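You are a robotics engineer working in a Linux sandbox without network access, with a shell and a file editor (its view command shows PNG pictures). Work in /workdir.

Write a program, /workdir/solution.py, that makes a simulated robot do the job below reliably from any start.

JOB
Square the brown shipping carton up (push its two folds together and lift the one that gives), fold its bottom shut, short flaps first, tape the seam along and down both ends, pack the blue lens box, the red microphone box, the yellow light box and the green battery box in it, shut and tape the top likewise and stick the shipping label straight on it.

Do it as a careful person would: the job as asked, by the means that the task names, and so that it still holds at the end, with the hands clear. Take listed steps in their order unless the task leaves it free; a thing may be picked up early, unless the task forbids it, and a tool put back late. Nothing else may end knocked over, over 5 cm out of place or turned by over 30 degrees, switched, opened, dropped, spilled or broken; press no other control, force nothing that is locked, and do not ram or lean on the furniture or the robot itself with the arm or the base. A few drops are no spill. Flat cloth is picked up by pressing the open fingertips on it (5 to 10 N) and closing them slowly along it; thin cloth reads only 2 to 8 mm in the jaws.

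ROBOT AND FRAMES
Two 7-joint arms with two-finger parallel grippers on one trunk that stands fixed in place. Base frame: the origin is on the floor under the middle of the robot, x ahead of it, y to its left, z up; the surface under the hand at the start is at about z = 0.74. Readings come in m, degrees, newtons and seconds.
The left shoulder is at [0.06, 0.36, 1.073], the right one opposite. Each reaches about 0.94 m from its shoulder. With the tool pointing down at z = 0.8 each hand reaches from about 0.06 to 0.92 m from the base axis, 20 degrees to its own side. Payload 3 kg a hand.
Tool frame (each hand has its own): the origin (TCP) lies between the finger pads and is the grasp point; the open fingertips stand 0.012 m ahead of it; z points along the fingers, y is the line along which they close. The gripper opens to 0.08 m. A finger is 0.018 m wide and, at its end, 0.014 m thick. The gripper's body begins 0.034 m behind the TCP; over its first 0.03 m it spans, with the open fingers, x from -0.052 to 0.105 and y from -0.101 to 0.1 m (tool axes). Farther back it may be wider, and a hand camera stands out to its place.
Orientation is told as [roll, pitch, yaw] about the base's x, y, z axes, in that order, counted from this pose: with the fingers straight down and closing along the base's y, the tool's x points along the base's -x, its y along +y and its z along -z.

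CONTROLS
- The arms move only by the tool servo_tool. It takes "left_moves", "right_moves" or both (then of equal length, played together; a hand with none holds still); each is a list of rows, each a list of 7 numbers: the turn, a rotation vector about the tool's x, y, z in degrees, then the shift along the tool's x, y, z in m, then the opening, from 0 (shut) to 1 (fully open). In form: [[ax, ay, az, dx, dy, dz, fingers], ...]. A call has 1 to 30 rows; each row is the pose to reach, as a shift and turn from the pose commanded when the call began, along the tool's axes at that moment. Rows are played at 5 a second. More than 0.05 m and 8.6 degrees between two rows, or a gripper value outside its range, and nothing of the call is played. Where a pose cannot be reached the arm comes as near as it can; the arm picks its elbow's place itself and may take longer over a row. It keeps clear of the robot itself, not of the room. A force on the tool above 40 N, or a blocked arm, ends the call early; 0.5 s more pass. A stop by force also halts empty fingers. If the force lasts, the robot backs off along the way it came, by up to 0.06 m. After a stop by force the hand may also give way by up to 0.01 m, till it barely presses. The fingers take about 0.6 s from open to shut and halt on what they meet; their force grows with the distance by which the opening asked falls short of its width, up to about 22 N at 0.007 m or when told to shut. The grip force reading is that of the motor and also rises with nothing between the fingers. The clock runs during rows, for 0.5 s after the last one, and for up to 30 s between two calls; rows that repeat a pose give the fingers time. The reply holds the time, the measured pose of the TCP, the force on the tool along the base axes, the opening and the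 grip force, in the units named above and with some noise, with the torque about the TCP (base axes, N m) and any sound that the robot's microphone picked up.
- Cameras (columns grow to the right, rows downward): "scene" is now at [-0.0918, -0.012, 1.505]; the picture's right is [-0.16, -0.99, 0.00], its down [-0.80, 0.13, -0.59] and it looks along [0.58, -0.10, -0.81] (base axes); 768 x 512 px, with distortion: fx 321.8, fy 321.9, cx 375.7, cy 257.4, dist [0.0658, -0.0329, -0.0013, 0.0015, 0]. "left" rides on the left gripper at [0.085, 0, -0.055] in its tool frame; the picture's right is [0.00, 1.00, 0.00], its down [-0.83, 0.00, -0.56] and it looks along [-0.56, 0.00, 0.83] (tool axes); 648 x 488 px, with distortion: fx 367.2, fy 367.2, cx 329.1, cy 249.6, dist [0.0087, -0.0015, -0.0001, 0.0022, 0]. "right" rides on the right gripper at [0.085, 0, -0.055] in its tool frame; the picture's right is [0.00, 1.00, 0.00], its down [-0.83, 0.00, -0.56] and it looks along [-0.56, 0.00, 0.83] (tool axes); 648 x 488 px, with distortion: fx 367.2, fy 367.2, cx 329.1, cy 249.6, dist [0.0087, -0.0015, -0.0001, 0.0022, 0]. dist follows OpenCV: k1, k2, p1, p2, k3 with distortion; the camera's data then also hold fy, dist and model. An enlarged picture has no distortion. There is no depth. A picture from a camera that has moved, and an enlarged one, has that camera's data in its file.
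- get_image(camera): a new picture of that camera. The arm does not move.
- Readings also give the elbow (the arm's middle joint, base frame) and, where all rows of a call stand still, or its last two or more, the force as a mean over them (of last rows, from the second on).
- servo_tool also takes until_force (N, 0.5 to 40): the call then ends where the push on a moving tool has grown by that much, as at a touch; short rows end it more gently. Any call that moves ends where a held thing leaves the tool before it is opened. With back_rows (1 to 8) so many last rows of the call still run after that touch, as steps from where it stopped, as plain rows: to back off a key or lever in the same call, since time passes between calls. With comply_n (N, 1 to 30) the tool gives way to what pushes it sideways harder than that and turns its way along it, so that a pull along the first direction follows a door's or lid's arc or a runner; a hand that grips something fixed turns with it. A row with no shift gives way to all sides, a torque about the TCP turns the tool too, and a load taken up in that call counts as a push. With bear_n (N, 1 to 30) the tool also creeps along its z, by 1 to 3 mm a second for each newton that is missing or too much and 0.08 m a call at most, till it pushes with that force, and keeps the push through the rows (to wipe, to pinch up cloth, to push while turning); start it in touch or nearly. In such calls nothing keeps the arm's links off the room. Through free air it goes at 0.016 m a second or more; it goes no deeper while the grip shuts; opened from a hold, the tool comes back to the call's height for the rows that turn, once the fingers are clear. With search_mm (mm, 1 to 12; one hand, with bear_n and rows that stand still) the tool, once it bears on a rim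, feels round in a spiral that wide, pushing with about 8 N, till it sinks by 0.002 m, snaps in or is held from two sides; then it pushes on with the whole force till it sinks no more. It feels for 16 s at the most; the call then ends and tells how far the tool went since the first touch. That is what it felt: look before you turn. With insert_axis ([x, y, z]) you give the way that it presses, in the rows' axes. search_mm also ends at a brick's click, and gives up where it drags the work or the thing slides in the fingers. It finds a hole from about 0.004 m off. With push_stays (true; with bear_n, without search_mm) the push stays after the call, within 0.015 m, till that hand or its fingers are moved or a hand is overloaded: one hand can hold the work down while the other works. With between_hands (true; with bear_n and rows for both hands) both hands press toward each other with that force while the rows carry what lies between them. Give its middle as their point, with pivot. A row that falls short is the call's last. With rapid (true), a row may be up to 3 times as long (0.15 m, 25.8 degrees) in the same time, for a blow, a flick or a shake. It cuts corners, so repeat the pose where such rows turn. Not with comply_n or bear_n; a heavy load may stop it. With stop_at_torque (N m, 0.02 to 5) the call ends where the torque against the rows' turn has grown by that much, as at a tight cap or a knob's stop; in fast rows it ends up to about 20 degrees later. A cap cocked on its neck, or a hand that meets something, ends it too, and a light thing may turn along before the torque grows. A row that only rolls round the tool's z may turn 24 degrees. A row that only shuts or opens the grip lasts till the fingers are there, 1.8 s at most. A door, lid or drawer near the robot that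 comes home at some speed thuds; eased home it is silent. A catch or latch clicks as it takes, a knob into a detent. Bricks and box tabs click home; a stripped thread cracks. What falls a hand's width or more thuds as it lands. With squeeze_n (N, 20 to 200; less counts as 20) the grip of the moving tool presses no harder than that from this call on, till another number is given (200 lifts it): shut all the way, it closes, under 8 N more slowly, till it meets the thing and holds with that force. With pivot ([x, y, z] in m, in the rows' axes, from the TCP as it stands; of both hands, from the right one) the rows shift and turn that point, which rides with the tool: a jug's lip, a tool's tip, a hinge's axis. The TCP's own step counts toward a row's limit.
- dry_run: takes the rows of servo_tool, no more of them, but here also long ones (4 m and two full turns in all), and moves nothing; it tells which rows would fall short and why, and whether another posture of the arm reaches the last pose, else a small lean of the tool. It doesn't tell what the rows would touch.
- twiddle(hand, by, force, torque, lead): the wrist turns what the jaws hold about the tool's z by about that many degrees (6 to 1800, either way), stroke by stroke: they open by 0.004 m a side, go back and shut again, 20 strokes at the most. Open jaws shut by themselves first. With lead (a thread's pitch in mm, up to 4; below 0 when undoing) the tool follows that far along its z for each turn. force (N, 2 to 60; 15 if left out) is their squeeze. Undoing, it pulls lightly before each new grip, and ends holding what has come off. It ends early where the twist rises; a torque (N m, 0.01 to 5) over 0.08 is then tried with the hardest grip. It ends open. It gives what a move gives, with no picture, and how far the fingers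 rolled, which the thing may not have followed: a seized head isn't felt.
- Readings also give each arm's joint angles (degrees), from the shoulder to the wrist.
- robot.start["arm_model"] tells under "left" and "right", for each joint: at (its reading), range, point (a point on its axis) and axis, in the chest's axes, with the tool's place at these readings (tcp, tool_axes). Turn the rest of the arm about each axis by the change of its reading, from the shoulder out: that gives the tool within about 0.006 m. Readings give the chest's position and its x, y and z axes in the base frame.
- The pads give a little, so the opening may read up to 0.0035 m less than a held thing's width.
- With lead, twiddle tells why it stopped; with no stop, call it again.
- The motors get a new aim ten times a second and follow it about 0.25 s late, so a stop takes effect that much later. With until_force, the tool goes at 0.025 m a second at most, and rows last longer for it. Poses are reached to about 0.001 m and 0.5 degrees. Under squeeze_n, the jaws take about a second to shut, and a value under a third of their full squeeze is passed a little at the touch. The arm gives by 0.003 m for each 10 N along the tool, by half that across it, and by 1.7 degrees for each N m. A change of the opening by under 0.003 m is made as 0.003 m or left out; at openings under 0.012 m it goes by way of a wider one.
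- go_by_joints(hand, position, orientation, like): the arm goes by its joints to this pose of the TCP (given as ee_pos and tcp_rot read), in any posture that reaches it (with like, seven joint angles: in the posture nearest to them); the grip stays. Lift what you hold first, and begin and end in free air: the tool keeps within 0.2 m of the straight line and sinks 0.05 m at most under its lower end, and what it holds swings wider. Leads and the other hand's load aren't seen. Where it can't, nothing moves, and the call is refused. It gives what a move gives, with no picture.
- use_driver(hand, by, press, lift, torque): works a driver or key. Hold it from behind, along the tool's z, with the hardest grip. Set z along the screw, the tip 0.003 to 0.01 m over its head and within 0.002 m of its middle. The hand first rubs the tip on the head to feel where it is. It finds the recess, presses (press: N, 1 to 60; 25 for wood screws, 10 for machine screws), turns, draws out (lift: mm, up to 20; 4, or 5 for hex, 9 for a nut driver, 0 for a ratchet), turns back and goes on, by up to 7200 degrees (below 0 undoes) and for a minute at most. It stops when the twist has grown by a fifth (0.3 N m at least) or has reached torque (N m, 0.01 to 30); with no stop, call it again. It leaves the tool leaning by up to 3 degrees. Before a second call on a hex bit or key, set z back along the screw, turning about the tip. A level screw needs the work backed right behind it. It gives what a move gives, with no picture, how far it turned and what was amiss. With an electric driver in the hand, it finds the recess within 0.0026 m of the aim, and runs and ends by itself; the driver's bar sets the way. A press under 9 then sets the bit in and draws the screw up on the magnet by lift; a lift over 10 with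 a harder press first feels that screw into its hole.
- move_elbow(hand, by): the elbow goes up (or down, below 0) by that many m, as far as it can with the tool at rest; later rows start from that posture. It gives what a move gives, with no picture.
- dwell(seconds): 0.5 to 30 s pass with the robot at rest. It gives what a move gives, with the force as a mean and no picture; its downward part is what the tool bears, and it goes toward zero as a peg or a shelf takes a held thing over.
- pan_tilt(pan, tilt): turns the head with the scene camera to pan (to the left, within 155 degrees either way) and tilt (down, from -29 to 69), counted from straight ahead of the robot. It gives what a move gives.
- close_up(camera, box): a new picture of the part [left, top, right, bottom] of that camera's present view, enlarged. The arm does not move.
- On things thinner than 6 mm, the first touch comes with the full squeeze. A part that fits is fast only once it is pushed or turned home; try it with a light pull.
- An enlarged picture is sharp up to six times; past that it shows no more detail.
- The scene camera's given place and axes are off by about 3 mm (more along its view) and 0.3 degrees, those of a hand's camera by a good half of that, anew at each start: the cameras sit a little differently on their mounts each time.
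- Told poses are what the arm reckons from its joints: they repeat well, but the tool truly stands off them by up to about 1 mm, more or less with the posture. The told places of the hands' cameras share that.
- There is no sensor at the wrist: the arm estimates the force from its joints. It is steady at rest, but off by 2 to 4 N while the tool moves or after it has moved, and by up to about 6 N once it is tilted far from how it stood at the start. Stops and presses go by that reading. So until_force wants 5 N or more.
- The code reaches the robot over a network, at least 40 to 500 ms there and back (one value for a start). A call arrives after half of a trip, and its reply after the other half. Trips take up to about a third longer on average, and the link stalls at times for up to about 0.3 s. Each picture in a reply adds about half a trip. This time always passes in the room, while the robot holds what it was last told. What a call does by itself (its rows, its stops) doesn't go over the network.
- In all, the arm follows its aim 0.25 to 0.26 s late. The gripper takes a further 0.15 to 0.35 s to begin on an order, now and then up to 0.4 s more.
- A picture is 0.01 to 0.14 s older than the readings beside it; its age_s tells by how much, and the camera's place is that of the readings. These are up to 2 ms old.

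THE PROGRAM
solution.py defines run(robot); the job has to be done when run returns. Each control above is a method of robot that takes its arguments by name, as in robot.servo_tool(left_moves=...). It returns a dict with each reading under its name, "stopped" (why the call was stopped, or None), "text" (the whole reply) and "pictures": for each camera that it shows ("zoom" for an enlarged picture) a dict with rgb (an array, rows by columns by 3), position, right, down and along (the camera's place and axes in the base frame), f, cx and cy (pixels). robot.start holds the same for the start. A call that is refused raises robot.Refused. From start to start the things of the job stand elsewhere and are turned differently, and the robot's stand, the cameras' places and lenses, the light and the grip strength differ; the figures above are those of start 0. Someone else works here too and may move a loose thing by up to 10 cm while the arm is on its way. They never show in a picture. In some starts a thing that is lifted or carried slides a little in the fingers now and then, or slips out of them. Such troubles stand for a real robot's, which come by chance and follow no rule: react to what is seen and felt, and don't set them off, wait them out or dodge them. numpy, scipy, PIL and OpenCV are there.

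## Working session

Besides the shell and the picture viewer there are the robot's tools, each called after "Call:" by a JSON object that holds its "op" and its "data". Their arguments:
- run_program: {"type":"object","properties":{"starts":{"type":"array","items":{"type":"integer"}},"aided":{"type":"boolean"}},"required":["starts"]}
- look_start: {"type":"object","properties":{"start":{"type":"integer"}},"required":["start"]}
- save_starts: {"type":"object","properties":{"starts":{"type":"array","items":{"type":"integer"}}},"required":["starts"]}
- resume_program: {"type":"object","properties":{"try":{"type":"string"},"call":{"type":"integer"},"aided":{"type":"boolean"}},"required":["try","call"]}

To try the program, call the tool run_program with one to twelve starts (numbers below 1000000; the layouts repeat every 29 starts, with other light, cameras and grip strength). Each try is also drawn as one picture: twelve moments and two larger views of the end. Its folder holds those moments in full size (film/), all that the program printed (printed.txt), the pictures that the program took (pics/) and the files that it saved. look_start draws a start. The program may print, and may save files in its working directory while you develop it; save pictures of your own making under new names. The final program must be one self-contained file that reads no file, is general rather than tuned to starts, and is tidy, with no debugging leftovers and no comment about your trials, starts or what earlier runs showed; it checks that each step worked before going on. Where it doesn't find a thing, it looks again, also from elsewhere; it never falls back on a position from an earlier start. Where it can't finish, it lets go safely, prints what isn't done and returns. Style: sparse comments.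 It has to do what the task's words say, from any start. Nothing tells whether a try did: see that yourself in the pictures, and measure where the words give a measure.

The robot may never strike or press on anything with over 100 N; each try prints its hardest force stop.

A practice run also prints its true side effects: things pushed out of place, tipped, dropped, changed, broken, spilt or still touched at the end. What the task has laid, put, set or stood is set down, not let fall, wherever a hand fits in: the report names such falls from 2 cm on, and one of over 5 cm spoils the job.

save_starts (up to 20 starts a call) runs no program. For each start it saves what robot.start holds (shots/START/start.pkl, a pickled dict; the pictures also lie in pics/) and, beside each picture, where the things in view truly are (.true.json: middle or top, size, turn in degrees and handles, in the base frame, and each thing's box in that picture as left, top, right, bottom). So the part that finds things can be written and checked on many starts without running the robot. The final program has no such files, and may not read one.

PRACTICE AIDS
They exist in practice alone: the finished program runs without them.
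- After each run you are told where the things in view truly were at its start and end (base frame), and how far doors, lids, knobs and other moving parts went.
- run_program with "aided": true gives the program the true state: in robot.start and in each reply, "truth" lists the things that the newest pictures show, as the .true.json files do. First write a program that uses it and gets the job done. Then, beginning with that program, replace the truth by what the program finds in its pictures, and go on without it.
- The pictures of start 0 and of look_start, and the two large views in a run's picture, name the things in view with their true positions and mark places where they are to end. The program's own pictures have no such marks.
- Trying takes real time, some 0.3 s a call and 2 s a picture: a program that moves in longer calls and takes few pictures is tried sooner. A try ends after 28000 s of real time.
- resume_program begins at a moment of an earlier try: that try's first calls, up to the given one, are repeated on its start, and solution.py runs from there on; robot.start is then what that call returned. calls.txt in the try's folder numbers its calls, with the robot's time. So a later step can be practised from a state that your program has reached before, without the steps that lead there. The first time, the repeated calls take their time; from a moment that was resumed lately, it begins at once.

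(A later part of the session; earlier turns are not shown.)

```bash
cd /workdir && cat src/a_rig.py
```

```text
"""Set up, tape, pack, tape and label a shipping carton with two arms."""
import math
from contextlib import contextmanager, suppress
from dataclasses import dataclass, replace
from functools import partial
from itertools import product

import cv2
import numpy as np
from scipy.ndimage import map_coordinates
from scipy.optimize import least_squares
from scipy.spatial.transform import Rotation

UP = np.array([0.0, 0.0, 1.0])
DOWN_POSE = np.diag([-1.0, 1.0, -1.0])
TIP = 0.012
HEAD = np.array([-0.09, 0.0, 1.5])

TABLE = 0.74
LENGTH, WIDTH, WALL, FLAP, CARD = 0.22, 0.16, 0.101, 0.08, 0.004
HIGH_RIM = TABLE + FLAP + WALL + 0.001  # upside down, standing on its top flaps
LOW_RIM = TABLE + WALL + CARD / 2
GUN_HEIGHT, GUN_HANDLE = 0.779, 0.022
GUN_ROLLER = (0.176, -0.0318)  # ahead of and beside the grasp point
LABEL_SIZE, LABEL_HEIGHT, LABEL_END = (0.114, 0.076), 0.825, 0.038
TRAY_FLOOR = 0.744


class Failed(Exception):
    pass


def check(condition, otherwise):
    if not condition:
        raise Failed(otherwise)


def vec(*a):
    return np.array(a, float)


def unit(v):
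    return np.asarray(v, float) / np.linalg.norm(v)


def sin(deg):
    return math.sin(math.radians(deg))


def cos(deg):
    return math.cos(math.radians(deg))


def heading(deg):
    return vec(cos(deg), sin(deg), 0.0)


def wrapped(deg, period=360.0):
    return (deg + period / 2) % period - period / 2


def level(p, z):
    return vec(p[0], p[1], z)


def turn(axis, deg):
    return Rotation.from_rotvec(unit(axis) * math.radians(deg)).as_matrix()


def rotvec(R):
    return np.degrees(Rotation.from_matrix(R).as_rotvec())


def axes(z, y):
    return np.column_stack([np.cross(y, z), y, z])


def leaning(out, tilt, camera=None):
    """A downward hand whose wrist leans toward out; its camera is on that side unless told."""
    camera = out if camera is None else camera
    return turn(np.cross(UP, out), tilt) @ axes(-UP, np.cross(camera, UP))


def raised(poses, dz):
    return {a: (p[0] + dz * UP,) + tuple(p[1:]) for a, p in poses.items()}


@dataclass
class Spot:
    """Where a thing is and which way it is turned."""
    at: np.ndarray
    yaw: float

    @property
    def ahead(self):
        return heading(self.yaw)

    @property
    def left(self):
        return heading(self.yaw + 90)

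    def apart(self, other):
        return float(np.linalg.norm((self.at - other.at)[:2]))

    def toward(self, other, part):
        return replace(self, at=self.at + (other.at - self.at) * part, yaw=self.yaw + (other.yaw - self.yaw) * part)

    def since(self, other):
        """The change from another spot, in millimetres and degrees."""
        return vec(*1000 * (self.at - other.at)[:2], self.yaw - other.yaw)

    def changed(self, by):
        return replace(self, at=self.at + level(by, 0) / 1000, yaw=self.yaw + by[2])


@dataclass
class Box(Spot):
    """The standing carton: the middle of its upper rim, its seam heading away from the robot.

    flaps: how far the left, right, far and near flap are folded inward.
    """
    flaps: tuple = (0.0, 0.0, 0.0, 0.0)
    shear: float = 0.0

    def since(self, other):
        return vec(*super().since(other), self.shear - other.shear)

    def changed(self, by):
        return replace(super().changed(by), shear=self.shear + by[3])


@dataclass
class Item:
    """One of the goods, and the pose of the hand that sets it down in the carton."""
    name: str
    colour: str
    size: tuple
    by_ends: bool
    place: tuple
    lean: float
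    tip: float = 0.0

    @property
    def grip(self):
        return self.size[0 if self.by_ends else 1]


# The hand fits only along the carton's middle, so the first box is tipped toward one end
# and the last two are laid on the second.
ITEMS = (Item("blue lens box", "blue", (0.058, 0.058, 0.044), False, (-0.040, 0.012, 0.061), 25, 35),
         Item("red microphone box", "red", (0.100, 0.044, 0.032), False, (0.004, -0.004, 0.042), 22),
         Item("yellow light box", "yellow", (0.085, 0.052, 0.030), False, (0.002, 0.028, 0.072), 25),
         Item("green battery box", "green", (0.066, 0.044, 0.028), True, (0.000, -0.041, 0.070), -5))


class Arm:
    """An arm's readings (at, rot, force, width) and its commanded pose (p, R, g)."""

    def __init__(self, name, side, start):
        self.name, self.side = name, side
        self.model = {key: np.array(value, float) for key, value in start["arm_model"][name].items()}
        self.chest, self.chest_axes = np.array(start["chest position"]), np.array(start["chest axes"]).T

    def read(self, reply):
        self.at = np.array(reply[self.name + "_ee_pos"], float)
        self.rot = Rotation.from_euler("xyz", reply[self.name + "_tcp_rot"], degrees=True).as_matrix() @ DOWN_POSE
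        self.force = np.array(reply[self.name + "_wrist_force"], float)
        self.width = float(reply[self.name + "_gripper_width"])
        self.joints = np.array(reply[self.name + "_joint angles"], float)

    def sync(self):
        self.p, self.R = self.at.copy(), self.rot.copy()

    def forward(self, joints):
        """The tool's place and axes at these joint angles, and its Jacobian."""
        R, t, points, spins = self.chest_axes, self.chest, [], []
        for point, axis, change in zip(self.model["point"], self.model["axis"], joints - self.model["at"]):
            points.append(R @ point + t)
            spins.append(R @ unit(axis))
            R = R @ turn(axis, change)
            t = points[-1] - R @ point
        at = R @ self.model["tcp"] + t
        return at, R @ self.model["tool_axes"].T, np.hstack([np.cross(spins, at - np.array(points)), spins]).T

    def posture(self, twist):
        """Joint angles for the commanded pose with the upper arm twisted so far and the wrist bent, or None."""
        now, free = self.joints, [0, 1, 3, 4, 5, 6]
        for roll in (now[4], 90, -90):
            q = vec(wrapped(now[0] + now[2] - twist), now[1] * cos(now[2] - twist), twist, now[3], roll, max(30, now[5]), now[6] + now[4] - roll)
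            for _ in range(50):
                q = np.clip(q, *(self.model["range"] + (2, -2)).T)
                at, rot, J = self.forward(q)
                error, J = np.concatenate([self.p - at, np.radians(rotvec(self.R @ rot.T))]), J[:, free]
                if np.linalg.norm(error) < 5e-4 and q[5] > 0:
                    return q
                step = J.T @ np.linalg.solve(J @ J.T + 1e-5 * np.eye(6), error)
                q[free] += np.degrees(step) * 0.3 / max(0.3, np.abs(step).max())
        return None


class Rig:
    """Both arms, moved through waypoints in the base frame."""

    def __init__(self, robot):
        self.robot = robot
        self.left, self.right = self.arms = Arm("left", 1, robot.start), Arm("right", -1, robot.start)
        self.heard = []
        self.mounts = {}
        self.take(robot.start)
        for arm in self.arms:
            arm.sync()
            arm.g = min(1.0, arm.width / 0.08)

    def take(self, reply):
        if "left_ee_pos" in reply:
            for arm in self.arms:
                arm.read(reply)
        return reply

    def move(self, paths, speed=0.2, spin=40.0, hold=0, slack=0.006, may_stop=False, **options):
        """Play waypoints (place, axes, opening; None keeps) for one or both arms."""
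        now = {arm: (arm.p, arm.R, arm.g) for arm in paths}
        rows = []
        for i in range(max(map(len, paths.values()))):
            goal, steps = {}, 1
            for arm, path in paths.items():
                point = (tuple(path[i] if i < len(path) else ()) + (None,) * 3)[:3]
                p, R, _ = goal[arm] = tuple(old if new is None else new for new, old in zip(point, now[arm]))
                seconds = max(np.linalg.norm(p - now[arm][0]) / speed, np.linalg.norm(rotvec(R @ now[arm][1].T)) / spin)
                steps = max(steps, math.ceil(5 * seconds - 1e-6))
            rows += [{arm: self.between(now[arm], goal[arm], k / steps) for arm in paths} for k in range(1, steps + 1)]
            now = goal
        rows += [now] * hold
        size = math.ceil(len(rows) / math.ceil(len(rows) / 30))
        for first in range(0, len(rows), size):
            why = self.play(rows[first:first + size], slack, options)
            if why and not may_stop:
                raise Failed(why)
            if why:
                return why
        return None

    @staticmethod
    def between(a, b, part):
        spin = Rotation.from_matrix(b[1] @ a[1].T).as_rotvec()
        return a[0] + (b[0] - a[0]) * part, Rotation.from_rotvec(spin * part).as_matrix() @ a[1], b[2]

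    def play(self, rows, slack, options):
        moves = {}
        for arm in rows[0]:
            moves[arm.name + "_moves"] = [[round(float(v), 5) for v in (*rotvec(arm.R.T @ R), *(arm.R.T @ (p - arm.p)), g)]
                                          for p, R, g in (row[arm] for row in rows)]
        try:
            reply = self.take(self.robot.servo_tool(**moves, **options))
        except self.robot.Refused as why:
            raise Failed(why) from why
        self.heard += [line for line in reply["text"].split("\n") if line.startswith("heard")]
        why = reply["stopped"]
        for arm, pose in rows[-1].items():
            arm.p, arm.R, arm.g = pose
            if reply["stopped"] or arm.name + " hand out of reach" in reply["text"]:
                arm.sync()
                if np.linalg.norm(arm.p - pose[0]) > slack:
                    why = why or "the %s hand could not reach its goal" % arm.name
        return why

    def both(self, *poses, **options):
        return self.move({arm: [pose[arm] for pose in poses] for arm in poses[0]}, **options)

    def go(self, arm, *path, **options):
        return self.move({arm: list(path)}, **options)

    def grip(self, arm, opening):
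        self.go(arm, (None, None, min(1.0, opening / 0.08)), hold=4)

    def ready(self, *poses, twist=0.0, **options):
        """Go through free air, then bring each elbow up (twist 0) or outward for the work that follows."""
        self.both(*poses, hold=1, slack=0.05, **options)
        for arm, pose in poses[-1].items():
            short = np.linalg.norm(pose[0] - arm.at) > 0.003
            if short or abs(arm.joints[2] - twist) > 15 or arm.joints[5] < 0:
                arm.p, arm.R = pose[:2]
                like = arm.posture(twist)
                angles = Rotation.from_matrix(arm.R @ DOWN_POSE).as_euler("xyz", degrees=True)
                with suppress(self.robot.Refused):
                    if like is not None:
                        self.take(self.robot.go_by_joints(hand=arm.name, position=arm.p.tolist(), orientation=angles.tolist(), like=like.tolist()))
                if np.linalg.norm(arm.p - arm.at) > 0.003:
                    arm.sync()

    def bear(self, poses, force):
        """Come down on something, and on until the hands press with about that force."""
        free = {arm: arm.force[2] for arm in poses}
        self.both(raised(poses, 0.01), speed=0.06)
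        self.both(poses, speed=0.015, hold=1)
        for last in (False, False, False, False, True):
            missing = {arm: force - arm.force[2] + free[arm] for arm in poses}
            if last or max(map(abs, missing.values())) < 3:
                break
            self.both({arm: (arm.p - np.clip(0.0004 * lack, -0.004, 0.003) * UP,) for arm, lack in missing.items()}, speed=0.015, hold=1)
        check(max(missing.values()) < 0.6 * force, "there is nothing under the hand")

    def hears(self, sound):
        return any(sound in line for line in self.heard)

    def picture(self, camera):
        view = View(self.take(self.robot.get_image(camera=camera))["pictures"][camera])
        view.at += view.R @ self.mounts.get(camera, np.zeros(3))
        return view

    def calibrate(self):
        self.mounts = {}
        self.mounts = {arm.name: mount_error(self.picture(arm.name)) for arm in self.arms}

    def head_view(self, point, radius):
        """Turn the head to a point and take a close-up of what lies round it."""
        x, y, z = point - HEAD
        self.take(self.robot.pan_tilt(pan=math.degrees(math.atan2(y, x)), tilt=min(69.0, math.degrees(math.atan2(-z, math.hypot(x, y))))))
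        frame = [int(round(v)) for v in self.picture("scene").frame(point, radius)]
        return View(self.take(self.robot.close_up(camera="scene", box=frame))["pictures"]["zoom"])
```

```bash
cd /workdir && cat src/d_job.py | head -420
```

```text
def diagonal(angle):
    """The distance between the two folds of the carton when it is opened by this angle."""
    return math.sqrt(LENGTH ** 2 + WIDTH ** 2 + 2 * LENGTH * WIDTH * cos(angle)) + CARD * sin(angle / 2)


def on_flap(box, out, long, angle, reach, lean, inside=False):
    """Open fingertips side by side on a flap that is folded inward by angle, reach from its crease."""
    crease = box.at + out * ((WIDTH if long else LENGTH) + CARD) / 2 - (0 if long else CARD) * UP
    along, face = UP * cos(angle) - out * sin(angle), out * cos(angle) + UP * sin(angle)
    R = leaning(out, lean)
    return crease + reach * along + (-TIP if inside else TIP) * face - 0.005 * R[:, 2], R, 1.0


def pressing(point, R, opening=1.0):
    return point - TIP * R[:, 2], R, opening


def gun_pose(box, back, height, handle, slid=0.0):
    """The hand that holds the gun's roller back from the carton's middle, above its top, the handle raised so far."""
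    travel = -box.ahead
    along, across = travel * cos(handle) + UP * sin(handle), UP * cos(handle) - travel * sin(handle)
    roller = box.at + back * travel + (height + 0.003) * UP
    return roller + along * (GUN_ROLLER[0] + slid) - across * GUN_ROLLER[1], axes(np.cross(along, across), across)


def pinching(spot):
    """The hand that holds the label by its near end, the jaws sloping down ahead."""
    R = leaning(-spot.ahead, 42, -spot.left)
    return turn(R[:, 1] * np.sign(R[2, 1]), -45) @ R


def watching(spot):
    """The hand that looks at the label, ready to pinch it."""
    return spot.at - 0.085 * spot.ahead + 0.06 * spot.left + 0.11 * UP, pinching(spot), 0.5


class Job:
    def __init__(self, robot):
        self.rig = Rig(robot)
        self.arms = self.left, self.right = self.rig.arms
        self.box = None

    # Looking

    def above(self, spot, z, lean=20, span=0.19):
        """Both hands over a spot, their cameras looking in from either side."""
        return {a: (level(spot.at, z) + a.side * span * spot.left, leaning(a.side * spot.left, lean), 1.0) for a in self.arms}

    def rise(self):
        self.rig.both({a: (level(a.p, max(a.p[2], 1.1)),) for a in self.arms}, speed=0.15, may_stop=True)

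    def stand_back(self, span=0.4):
        self.rise()
        self.rig.both(self.above(Spot(vec(0.45, 0, 0), 0), 1.15, 10, span), hold=1, slack=0.05)

    def seek(self, model, spot, *stations, twist=0.0):
        """Come near a thing through these stations, looking from each; follow it if it has been moved."""
        for attempt in range(4):
            for station in stations:
                guess, poses = spot, station(spot)
                if station is stations[0]:
                    self.rig.ready(poses, twist=twist)
                else:
                    self.rig.both(poses, hold=1)
                views = [self.rig.picture(arm.name) for arm in poses]
                spot = model.find(views, guess)
                if spot is None or spot.apart(guess) > 0.03 or abs(spot.yaw - guess.yaw) > 15:
                    break
            else:
                if model is CARTON:
                    self.views = views
                return spot
            if spot is None:
                self.stand_back(0.4 + 0.04 * attempt)
                spot = model.find([self.rig.head_view(guess.at, 0.35)], guess, 0.4) or guess
        raise Failed("the %s was not found" % model.name)

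    def look(self, box):
        self.box = self.seek(CARTON, box, lambda spot: self.above(spot, spot.at[2] + 0.19))
        return self.box

    def park(self, arm):
        self.rig.go(arm, self.above(self.box, self.box.at[2] + 0.22, span=0.32)[arm])

    def survey(self):
        def bench(label):
            return Spot(level(label.at, TABLE) + 0.41 * label.left, label.yaw)

        def find(model, at, yaw, radius):
            spot = model.find([view], Spot(at, yaw), radius)
            check(spot, "the %s was not found" % model.name)
            return spot

        for attempt, (aside, span) in enumerate(((0.0, 0.4), (-0.2, 0.5), (0.2, 0.5))):
            self.stand_back(span)
            view = self.rig.head_view(vec(0.55, aside, TABLE), 0.42 + abs(aside))
            try:
                flat = self.flat = find(FLAT, vec(0.55, 0, TABLE), 0, 0.5)
                gun = self.gun = find(GUN, level(flat.at, GUN_HEIGHT) - vec(0, 0.3, 0), 0, 0.3)
                self.goods = {item.name: find(item_model(item), level(flat.at, TRAY_FLOOR + item.size[2] / 2) + vec(0, 0.33, 0), 0, 0.3)
                              for item in ITEMS}
                break
            except Failed:
                if attempt == 2:
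                    raise
        self.rig.calibrate()
        guess = Spot(level(gun.at + 0.0935 * gun.ahead - 0.106 * gun.left, LABEL_HEIGHT), gun.yaw)
        self.label = self.seek(LABEL, guess, lambda spot: {self.right: self.above(spot, 1.02, 0, 0.04)[self.right]})
        self.bench = bench(self.label)
        self.backstop = self.bench.at[0] + backstop(view, bench(guess) if guess.apart(self.label) < 0.03 else self.bench)

    def on_bench(self, x, z):
        return level(self.bench.at + self.bench.ahead * (x - self.bench.at[0]) / self.bench.ahead[0], z)

    def work_place(self, rim, leftmost=0.11):
        """Where the right arm can draw the gun along the seam, clear of what stands behind."""
        at = self.on_bench(min(0.55, self.backstop - (0.19 if rim == HIGH_RIM else 0.225), self.bench.at[0] - 0.01), rim)
        at[1] = np.clip(0.04 + 0.4 * (0.55 - at[0]), at[1] - 0.04, at[1] + leftmost)
        return Spot(at, 0.0)

    # Squaring up

    def slide_flat(self, flat, goal):
        def press(spot, heights):
            return {a: (level(spot.at, z) + a.side * 0.115 * spot.left, leaning(a.side * spot.left, a.side * 6), 1.0) for a, z in zip(self.arms, heights)}

        heights = TABLE + 0.0215, TABLE + 0.0255
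        self.rig.both(raised(press(flat, heights), 0.03))
        self.rig.bear(press(flat, heights), 9)
        heights = [a.p[2] for a in self.arms]
        self.rig.both(*[press(flat.toward(goal, k / 3), heights) for k in (1, 2, 3)], speed=0.08, spin=15, hold=1)
        self.rig.both(raised(press(goal, heights), 0.03), speed=0.1)

    def by_folds(self, spot, angle, push, heights, tilts, roll=0):
        """The fingertips in the carton's two folds."""
        span = math.sqrt(diagonal(angle) ** 2 - (heights[0] - heights[1]) ** 2)
        folds = [level(spot.at, TABLE + h) + a.side * span / 2 * spot.left for a, h in zip(self.arms, heights)]
        poses = {}
        for arm, fold, other, tilt in zip(self.arms, folds, folds[::-1], tilts):
            R = turn(spot.left, roll) @ leaning(arm.side * spot.left, tilt)
            poses[arm] = (fold + push * unit(other - fold) - R @ vec(-0.009, 0, TIP), R, 0.6)
        return poses

    def squeeze(self, spot):
        return (self.left.force - self.right.force) @ spot.left / 2

    @contextmanager
    def carrying(self):
        """Should the work with both hands fail, lower the carton till it rests and part the hands."""
        try:
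            yield
        except Failed:
            self.rig.both({a: (a.p - max(0.0, min(0.14, a.p[2] - 0.76)) * UP,) for a in self.arms}, speed=0.025, until_force=8, may_stop=True)
            apart = unit(level(self.left.p - self.right.p, 0))
            self.rig.both({a: (a.p + 0.02 * a.side * apart,) for a in self.arms}, speed=0.04, may_stop=True)
            raise

    def lay_out(self):
        """Slide the flat carton to where there is room for the fingers at both folds."""
        back = np.clip(self.bench.at[0] - 0.38, 0.125, 0.15)
        goal = Spot(self.bench.at - back * self.bench.ahead + 0.005 * self.bench.left, self.bench.yaw)
        for _ in range(4):
            flat = self.flat = self.seek(FLAT, self.flat, lambda spot: self.above(replace(spot, at=spot.at + 0.03 * spot.ahead), 0.98, 10))
            if abs((flat.at - goal.at) @ goal.left) < 0.008 and flat.apart(goal) < 0.02 and abs(flat.yaw - goal.yaw) < 4:
                return flat
            self.slide_flat(flat, goal)
            self.flat = goal
        raise Failed("the flat carton would not slide into place")

    def square_up(self):
        if self.box is None:
            flat = self.lay_out()
            with self.carrying():
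                self.open_up(flat)
                box = self.stand_up(flat)
            self.look(box)
        check(abs(self.box.shear) < 12, "the carton does not stand square")

    def open_up(self, flat):
        rig = self.rig
        low, upright = (0.0015, 0.007), (0, -8)
        beside = self.by_folds(flat, 0, -0.008, low, upright)
        rig.both(raised(beside, 0.03), slack=0.03)
        rig.both(beside, speed=0.06, hold=1)
        free, push = self.squeeze(flat), 0.009
        for _ in range(3):
            rig.both(self.by_folds(flat, 0, push, low, upright), speed=0.012, hold=1)
            missing = 26 - (self.squeeze(flat) - free)
            if abs(missing) < 2.5:
                break
            push += np.clip(0.0004 * missing, -0.003, 0.003)
        check(missing < 12, "the fingers missed the carton's folds")
        rig.both(self.by_folds(flat, 0, push, (0.0215, low[1]), upright), speed=0.01)
        rig.both(self.by_folds(flat, 10, 0.010, (0.04, low[1]), upright), self.by_folds(flat, 15, 0.007, (0.06, low[1]), upright), speed=0.03)
        rig.both(self.by_folds(flat, 20, 0.005, (0.09, 0.03), (0, 0)), self.by_folds(flat, 30, 0.003, (0.13, 0.12), (10, 10)), speed=0.08, spin=20, hold=1)
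        check(self.squeeze(flat) - free < 15, "the carton did not open")

    def stand_up(self, flat):
        """Turn the opened carton bottom up in the air, fold it past square so that it springs back square, set it down."""
        def held(spot, angle, height=0.2, tilt=85, roll=90, push=0.003):
            return self.by_folds(spot, angle, push, (height, height), (tilt, tilt), roll)

        rig = self.rig
        x = min(0.56, self.bench.at[0] - 0.03, self.backstop - 0.18)
        middle = Spot(self.on_bench(min(x, self.bench.at[0] - 0.07), TABLE), flat.yaw)
        place = Spot(self.on_bench(x, TABLE), -27.0)
        rig.both(held(flat.toward(middle, 0.5), 40, 0.17, 20, 0), held(middle, 45, tilt=45, roll=0), speed=0.08, spin=20)
        rig.both(*[held(middle, 45, tilt=tilt, roll=0) for tilt in (65, 85)], speed=0.05, spin=20)
        rig.both(*[held(middle, 50, roll=roll) for roll in (30, 60, 90)], speed=0.05, spin=30)
        rig.both(*[held(middle.toward(place, max(0, angle - 80) / 56), angle, 0.2 - 0.04 * (angle - 50) / 86, push=0.002)
                   for angle in range(66, 137, 14)], speed=0.05, spin=20, hold=2)
        rig.both(held(place, 128, 0.15), held(place, 118, 0.133), speed=0.04, hold=1)
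        rig.both(*[held(place, angle, 0.133, push=0.002) for angle in (100, 85, 68)], speed=0.05, hold=1)
        rig.both(held(place, 60, 0.2), held(place, 55, 0.24))
        return Box(level(place.at, HIGH_RIM), place.yaw + 54)

    # Folding

    def fold_short_flaps(self):
        """Crease them far past flat, so that they stay down."""
        rig, box = self.rig, self.box
        ends = {self.left: box.ahead, self.right: -box.ahead}

        def short(angle, reach, lean):
            poses = {}
            for arm, out in ends.items():
                R = leaning(out, lean * (1.3 if arm is self.left else 0.5), arm.side * box.left)
                along, face = UP * cos(angle) - out * sin(angle), out * cos(angle) + UP * sin(angle)
                finger = R @ vec(0, -0.047 * np.sign(R[:, 1] @ out), 0.005)
                poses[arm] = (box.at + out * LENGTH / 2 + reach * along + TIP * face - finger, R, 1.0)
            return poses

        def creased(gap):
            return {a: (box.at + out * (LENGTH / 2 + 0.04 - gap) - 0.022 * UP, leaning(out, 0, a.side * box.left), 1.0)
                    for a, out in ends.items()}

        rig.both(raised(short(-15, 0.06, 0), 0.1), short(-15, 0.06, 0))
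        way = [short(*a) for a in ((10, 0.06, 0), (30, 0.06, 10), (45, 0.058, 20), (60, 0.052, 28), (75, 0.045, 28), (90, 0.04, 28),
                                   (105, 0.039, 28), (120, 0.038, 28), (140, 0.035, 20), (155, 0.032, 8))]
        rig.both(*way, creased(0.012), speed=0.05, spin=25)
        rig.both(creased(0.001), speed=0.02, hold=2)
        rig.both(*way[:3:-1], speed=0.08)
        rig.both(raised(way[4], 0.1), raised(short(0, 0.06, 0), 0.1))
        check(min(self.look(replace(box, flaps=(0, 0, 93, 93))).flaps[2:]) > 25, "a short flap is still up")

    def fold_long_flaps(self):
        rig, box = self.rig, self.box
        rig.both(raised(self.long_flaps(box, -20, 0.06, 15), 0.05), self.long_flaps(box, -20, 0.06, 15))
        rig.both(*[self.long_flaps(box, angle, 0.055, 20 + angle / 5) for angle in (0, 15, 30, 45, 60, 75, 88)], speed=0.05, hold=2)
        self.leave_flaps(box)

    def long_flaps(self, box, angle, reach, lean, inside=False):
        return {a: on_flap(box, a.side * box.left, True, angle, reach, lean, inside) for a in self.arms}

    def leave_flaps(self, box):
        self.rig.both(self.long_flaps(box, 60, 0.06, 35), self.long_flaps(box, 25, 0.07, 30), speed=0.12)
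        flaps = self.look(replace(box, flaps=(43, 43, 90, 90))).flaps
        check(min(flaps[:2]) > 25 and min(flaps[2:]) > 45, "the flaps are not folded in")

    def spread_flaps(self):
        rig, box = self.rig, self.box
        inside = [self.long_flaps(box, angle, 0.06, 20, True) for angle in (8, -10, -30, -50, -70, -85)]
        rig.both(raised(inside[0], 0.08))
        rig.both(inside[0], speed=0.1)
        rig.both(*inside[1:], speed=0.06, hold=1)
        rig.both(inside[3], self.long_flaps(box, -20, 0.075, 20, True), raised(self.long_flaps(box, -20, 0.075, 20, True), 0.05), speed=0.15)
        check(max(self.look(replace(box, flaps=(-41, -41, 0, 0))).flaps[:2]) < -20, "the long flaps are in the way")

    def fold_top(self):
        rig, box, left, right = self.rig, self.look(self.box), self.left, self.right

        def short(angle, reach):
            return {left: on_flap(box, -box.ahead, False, angle, reach, max(0, angle / 14)),
                    right: on_flap(box, box.ahead, False, angle, reach, 20 + angle / 10)}

        def long(arm, angle, reach=0.058, lean=45):
            return on_flap(box, arm.side * box.left, True, angle, reach, lean)

        def fold_long(arm):
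            p, R, g = long(arm, -55, 0.062, 50)
            rig.go(arm, (p + 0.03 * arm.side * box.left + 0.09 * UP, R, g), (p + 0.03 * arm.side * box.left + 0.02 * UP,), (p,), speed=0.15)
            rig.go(arm, *[long(arm, angle) for angle in (-35, -15, 0, 20, 40, 55)], speed=0.06, hold=1)

        check(max(box.flaps[:2]) < -20, "the long flaps are in the way")
        halfway = self.above(Spot(box.at, box.yaw + 45), box.at[2] + 0.19, 5, 0.16)
        rig.ready(halfway, twist=15)
        rig.ready({right: raised(short(-10, 0.06), 0.08)[right]}, twist=30)
        rig.ready({left: raised(short(-10, 0.06), 0.08)[left]})
        rig.both(short(-10, 0.06), speed=0.1)
        way = [short(*a) for a in ((10, 0.055), (30, 0.055), (50, 0.055), (70, 0.052), (90, 0.045), (103, 0.04), (112, 0.036))]
        rig.both(*way, speed=0.06, hold=1)
        rig.both(way[4], way[3], short(45, 0.06), raised(short(30, 0.06), 0.08), speed=0.15)
        hold = pressing(box.at + 0.04 * box.left - 0.006 * UP, leaning(box.left, 8))
        rig.both(halfway, {left: (hold[0] + 0.1 * UP, hold[1]), right: self.above(box, box.at[2] + 0.16, 30)[right]})
        rig.go(left, hold, speed=0.05, hold=2)
        fold_long(right)
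        rig.go(left, (hold[0] + 0.09 * UP + 0.02 * box.left,), speed=0.12)
        fold_long(left)
        rig.both(*[self.long_flaps(box, angle, 0.055, 40) for angle in (72, 89)], speed=0.06, hold=2)
        self.leave_flaps(box)

    # Carrying

    def clasp(self, spot, z, push, tilt, roll=0):
        """The open fingertips of both hands on the long walls."""
        poses = {}
        for arm in self.arms:
            out, Q = arm.side * spot.left, turn(spot.left, roll)
            R, flat = Q @ leaning(out, tilt), Q @ leaning(out, 90)
            edge = vec(0.009 if tilt > 90 else -0.009, 0, 0)
            wall = level(spot.at, z) + out * (WIDTH / 2 + CARD - push)
            poses[arm] = (wall + flat @ edge - R @ (edge + vec(0, 0, TIP)), R, 1.0)
        return poses

    def take_by_walls(self, box, z, tilt):
        self.rig.ready(raised(self.clasp(box, z, -0.04, tilt), 0.13))
        self.rig.both(self.clasp(box, z, -0.03, tilt), self.clasp(box, z, -0.01, tilt), speed=0.12)
        free = self.squeeze(box)
        self.rig.both(self.clasp(box, z, 0.005, tilt), speed=0.02, hold=2)
        check(self.squeeze(box) - free > 4, "the hands missed the carton")

    def carry_to(self, place):
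        rig, box, tilt = self.rig, self.box, 28
        z, lift = box.at[2] - 0.042, 0.015 if box.at[2] == HIGH_RIM else 0.001
        self.take_by_walls(box, z, tilt)
        with self.carrying():
            rig.both(*[self.clasp(box.toward(place, k / 4), z + lift, 0.005, tilt) for k in range(5)], speed=0.07, spin=15)
        rig.both(self.clasp(place, z, 0.005, tilt), speed=0.012, hold=1, may_stop=True)
        rig.both(self.clasp(place, z, -0.01, tilt), speed=0.04)
        rig.both(self.clasp(place, z + 0.03, -0.03, tilt), self.clasp(place, z + 0.15, -0.05, tilt))
        self.look(replace(box, at=place.at, yaw=place.yaw))

    def turn_over(self):
        rig, box, place = self.rig, self.box, self.work_place(LOW_RIM, 0.0)
        if box.at[2] == HIGH_RIM:
            self.take_by_walls(box, HIGH_RIM - 0.054, 50)
            z = TABLE + 0.057
            with self.carrying():
                rig.both(self.clasp(box, 0.94, 0.005, 50), speed=0.08)
                rig.both(*[self.clasp(box, 0.94, 0.005, tilt) for tilt in (60, 70, 80, 90)], spin=25)
                rig.both(*[self.clasp(box, 0.94, 0.005, 90, roll) for roll in range(30, 181, 30)], spin=30)
                self.box = Box(place.at, place.yaw)
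                rig.both(self.clasp(box, 0.94, 0.005, 100, 180), self.clasp(place, 0.94, 0.005, 115, 180), speed=0.08, spin=25)
                rig.both(self.clasp(place, z + 0.012, 0.005, 115, 180), speed=0.08, hold=1)
            rig.both(self.clasp(place, z + 0.001, 0.005, 115, 180), speed=0.01, hold=2, may_stop=True)
            rig.both(self.clasp(place, z, -0.01, 115, 180), self.clasp(place, z + 0.05, -0.04, 115, 180), speed=0.08)
            rig.both(self.clasp(place, 1.02, -0.1, 115, 180), {a: (None, leaning(a.side * place.left, 40, -place.ahead)) for a in self.arms})
            self.look(self.box)
        check(max(self.box.flaps) < 20, "the carton does not stand open")

    # Taping

    def pick(self, arm, grasp, width, name):
        """Close on a thing that is this wide and lift it a little; grasp gives the hand's pose at a height over it."""
        rig, opening = self.rig, grasp(0.0)[2]
        rig.go(arm, grasp(0.0), speed=0.05, hold=1)
        rig.grip(arm, 0.0)
        if abs(arm.width - width) > 0.005:
            rig.grip(arm, 0.08 * opening)
            raise Failed("the grip on the %s missed" % name)
        rig.go(arm, grasp(0.03)[:1], speed=0.05)

    def put_back(self, arm, grasp, height):
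        rig = self.rig
        rig.go(arm, grasp(height)[:2], grasp(0.03)[:2], speed=0.15, spin=30, slack=0.03)
        rig.go(arm, grasp(0.0)[:2], speed=0.03, hold=1, may_stop=True)
        rig.grip(arm, 0.08 * grasp(0.0)[2])
        rig.go(arm, grasp(0.2), slack=0.03)

    def tape(self):
        rig, arm = self.rig, self.right

        def grasp(gun, lift):
            return gun.at + lift * UP, leaning(-gun.ahead, 0), 0.6

        place = self.work_place(self.box.at[2])
        for _ in range(2):
            if self.box.apart(place) > 0.01 or abs(self.box.yaw) > 3:
                self.carry_to(place)
        rig.go(arm, grasp(self.gun, max(0.15, arm.p[2] - GUN_HEIGHT)))
        self.gun = self.seek(GUN, self.gun, *[lambda spot, lift=lift: {arm: grasp(spot, lift)} for lift in (0.15, 0.05)])
        self.pick(arm, partial(grasp, self.gun), GUN_HANDLE, GUN.name)
        try:
            rig.go(arm, grasp(self.gun, 0.3)[:1], speed=0.15)
            self.draw_tape()
        except Failed:
            for hand in (arm, self.left):
                rig.go(hand, (hand.p + 0.12 * UP,), speed=0.05, may_stop=True)
            raise
        finally:
            rig.go(self.left, self.above(self.box, self.box.at[2] + 0.19)[self.left])
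            if arm.width > GUN_HANDLE / 2:
                rig.go(arm, gun_pose(self.box, 0, 0.09, 90))
                self.put_back(arm, partial(grasp, self.gun), 0.33)
        self.inspect_tape()

    def inspect_tape(self):
        rig, box = self.rig, self.look(replace(self.box, flaps=(90, 90, 90, 90)))
        check(min(box.flaps[:2]) > 58, "the tape does not hold the flaps")
        for arm, end in zip(self.arms, (1, -1)):
            home = arm.p, arm.R
            rig.go(arm, (box.at + end * LENGTH / 2 * box.ahead + 0.11 * UP, leaning(end * box.ahead, 0)), hold=1, slack=0.03)
            view = rig.picture(arm.name)
            rig.go(arm, home, slack=0.03)
            check(min(tape_cover(view, box, end)) > 0.75, "the tape is incomplete")

    def draw_tape(self):
        """Roll up the far end, along the seam and down the near end and cut, while the left hand holds the carton."""
        rig, box, left, right = self.rig, self.box, self.left, self.right
        top, end, slid = box.at + 0.002 * UP, LENGTH / 2, 0.0

        def roll(*points, **options):
            rig.go(right, *[gun_pose(box, *point, slid) for point in points], hold=1, **options)
            check(abs(right.width - GUN_HANDLE) < 0.005, "the tape gun is loose in the hand")

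        across = pressing(top - 0.06 * box.ahead, leaning(-box.ahead, 20), 0.85)
        beside = pressing(top + 0.062 * box.left, leaning(box.left, 35))
        p, R = gun_pose(box, -end - 0.027, 0.1, 97)
        rig.move({right: [(p - 0.12 * box.left, R), (p,)],
                  left: [(across[0] + 0.16 * UP + 0.1 * box.left + 0.04 * box.ahead,) + across[1:], ()]}, speed=0.15, spin=30)
```

```bash
cd /workdir && sed -n 420,600p src/d_job.py
```

```text
                  left: [(across[0] + 0.16 * UP + 0.1 * box.left + 0.04 * box.ahead,) + across[1:], ()]}, speed=0.15, spin=30)
        rig.go(left, (across[0] + 0.13 * UP,), (across[0] + 0.07 * UP,))
        rig.bear({left: across}, 16)
        roll((-end - 0.027, -0.047, 97), speed=0.08)
        # The handle gives in the jaws, so the roller presses on the wall only while the push grows.
        roll((-end - 0.009, -0.047, 97), (-end - 0.001, -0.004, 97), (-end - 0.002, 0.012, 97), (-end + 0.008, 0.017, 97), speed=0.025)
        landing = gun_pose(box, -end + 0.008, 0.007, 97)
        rig.bear({right: landing}, 8)
        slid = (right.p - landing[0])[2]
        roll((-0.04, 0.007, 88), speed=0.04, spin=15)
        rig.go(left, (across[0] + 0.065 * UP,), (beside[0] + 0.075 * UP + 0.06 * box.left - 0.05 * box.ahead,),
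               (beside[0] + 0.04 * UP + 0.02 * box.left,) + beside[1:])
        rig.bear({left: beside}, 16)
        roll((0.05, 0.007, 62), (end - 0.005, 0.007, 36), speed=0.05, spin=15)
        roll(*[(end + 0.012 * sin(a), 0.012 * cos(a) - 0.004, 34 - a / 4.5) for a in (0, 25, 50, 75, 90)],
             (end + 0.009, -0.012, 14), (end + 0.006, -0.048, 14), (end + 0.008, -0.048, 30), speed=0.03, spin=20)
        rig.heard.clear()
        for handle in (48, 55, 61):
            roll((end - 0.003 + 0.0255 * sin(handle) - 0.0113 * cos(handle), -0.047, handle), speed=0.03, spin=15)
            if rig.hears("snap"):
                break
        roll((end + 0.03, -0.045, handle), (end + 0.025, 0.06, 65), speed=0.08)
        rig.go(left, (left.p + 0.05 * UP,))

    # Packing

    def pack(self, item):
        rig, arm = self.rig, self.left

        def grasp(spot, lift):
            camera = spot.left if item.by_ends else spot.ahead if far else -spot.ahead
            return spot.at + (item.size[2] / 2 + lift) * UP, leaning(-camera, item.lean, camera), min(1.0, (item.grip + 0.02) / 0.08)

        if is_packed(self.views, self.box, item):
            return
        spot = self.goods[item.name]
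        far = spot.at[0] > 0.69
        self.park(self.right)
        rig.go(arm, grasp(spot, 0.2), slack=0.05)
        spot = self.goods[item.name] = self.seek(item_model(item), spot, *[lambda at, lift=lift: {arm: grasp(at, lift)} for lift in (0.12, 0.045)], twist=30)
        self.pick(arm, partial(grasp, spot), item.grip, item.name)
        try:
            rig.go(arm, grasp(spot, 0.2)[:1], speed=0.15, slack=0.03)
            self.put_in(item)
        except Failed:
            if arm.g == 0 and arm.width > item.grip / 2:
                self.rise()
                self.put_back(arm, partial(grasp, spot), 0.2)
            raise
        check(is_packed([rig.picture(arm.name)], self.box, item), "the %s is not in the carton" % item.name)

    def put_in(self, item):
        rig, arm, box = self.rig, self.left, self.box
        ahead, left, height = item.place
        upright = leaning(-box.left, item.lean, box.left)
        over = box.at + left * box.left
        goal = level(over + ahead * box.ahead, TABLE + height)
        if not item.tip:
            over = over + ahead * box.ahead
        rig.ready({arm: (over + 0.14 * UP, upright)}, twist=35)
        rig.go(arm, (over + 0.01 * UP,), speed=0.08)
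        rig.go(arm, (goal, turn(box.left, item.tip) @ upright), speed=0.04, spin=15, hold=2)
        rig.grip(arm, item.grip + 0.012)
        rig.go(arm, (goal + 0.02 * UP,), (over + 0.02 * UP, upright), (over + 0.14 * UP,), speed=0.08, spin=25)

    # Labelling

    def take_label(self):
        rig, arm = self.rig, self.right
        rig.go(arm, (self.box.at + 0.19 * UP - 0.06 * self.box.left, pinching(self.box), 0.5), (watching(self.label)[0] + 0.03 * UP,))
        label = self.label = self.seek(LABEL, self.label, lambda spot: {arm: watching(spot)})
        bend = label.at + (LABEL_END - LABEL_SIZE[0] / 2) * label.ahead

        def lifting(angle, opening, below=0.0):
            """The lower pad under the label's free end, which is bent up by angle."""
            end = bend + LABEL_END * (UP * sin(angle) - label.ahead * cos(angle))
            along, across = label.ahead * cos(48) - UP * sin(48), label.ahead * sin(48) + UP * cos(48)
            return end + 0.005 * along + (opening / 2 - below) * across, pinching(label), opening / 0.08

        p, R, g = lifting(0, 0.04, 0.004)
        rig.go(arm, (p - 0.035 * label.ahead + 0.05 * UP, R, g), (p - 0.035 * label.ahead,))
        rig.go(arm, (p,), speed=0.05, hold=1)
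        rig.go(arm, *[lifting(*a) for a in ((0, 0.04), (16, 0.04), (32, 0.04), (40, 0.03), (45, 0.02), (48, 0.012), (50, 0.0))], speed=0.01, hold=4)
        rig.go(arm, (arm.p + 0.012 * label.ahead + 0.035 * UP,), (arm.p + 0.025 * label.ahead + 0.135 * UP,), speed=0.05, hold=2)

    def lay_label(self):
        rig, arm, box = self.rig, self.right, self.box
        place = Spot(box.at + 0.002 * UP - 0.04 * box.left - 0.03 * box.ahead, box.yaw)
        far = place.at + (LABEL_SIZE[0] / 2 - 0.004) * box.ahead

        def lay(back, height):
            return far - back * box.ahead + height * UP, pinching(box)

        self.park(self.left)
        self.take_label()
        for lowest in (0.024, 0.022):
            rig.go(arm, (*lay(0.067, 0.15), 0.0), lay(0.067, 0.12), speed=0.12, hold=4)
            rig.go(arm, lay(0.067, 0.085), lay(0.082, 0.055), lay(0.088, 0.038), speed=0.03)
            rig.go(arm, lay(0.093, lowest), speed=0.012, hold=2, may_stop=True)
            rig.grip(arm, 0.012)
            rig.go(arm, lay(0.125, 0.03), lay(0.15, 0.05), speed=0.025)
            rig.go(arm, lay(0.15, 0.11), watching(place), hold=1)
            label = LABEL.find([rig.picture(arm.name)], place, 0.0)
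            if label and label.apart(place) < 0.04:
                self.label = label
                return
        raise Failed("the label is not on the carton")

    def press_label(self):
        rig, arm, middle = self.rig, self.right, self.label.at
        R = leaning(-self.label.left, 0)
        self.park(self.left)
        rig.go(arm, (middle + 0.1 * UP, R, 1.0))
        for opening in (1.0, 0.52, 0.0):
            rig.go(arm, pressing(middle + 0.008 * UP, R, opening), speed=0.08, hold=3)
            rig.go(arm, pressing(middle - 0.003 * UP, R, opening), (None,), pressing(middle + 0.008 * UP, R, opening), speed=0.012, may_stop=True)
        rig.go(arm, (middle + 0.12 * UP,))
        box = self.look(self.box)
        label = LABEL.find(self.views, self.label, 0.0)
        check(label and abs(wrapped(label.yaw - box.yaw, 90)) < 8, "the label is not straight on the carton")

    def steps(self):
        return (("finding the things", self.survey), ("squaring the carton up", self.square_up),
                ("folding the bottom's short flaps", self.fold_short_flaps), ("folding the bottom's long flaps", self.fold_long_flaps),
                ("taping the bottom", self.tape), ("turning the carton over", self.turn_over), ("opening the top", self.spread_flaps),
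                *[("packing the " + item.name, partial(self.pack, item)) for item in ITEMS],
                ("folding the top shut", self.fold_top), ("taping the top", self.tape),
                ("laying the label on", self.lay_label), ("pressing the label down", self.press_label))

    def attempt(self, step, tries=3):
        """Do a step, and again after a fresh look if it fails; returns the last trouble or None."""
        for again in range(tries):
            try:
                if again and self.box:
                    self.look(self.box)
                return step()
            except Failed as why:
                trouble = why
                with suppress(Failed):
                    self.rise()
        return trouble


def run(robot):
    job = Job(robot)
    steps = job.steps()
    for i, (_, step) in enumerate(steps):
        trouble = job.attempt(step)
        if trouble:
            print("Stopped: %s. Not done: %s." % (trouble, ", ".join(name for name, _ in steps[i:])))
            return
    print("The carton is packed, taped and labelled.")
```

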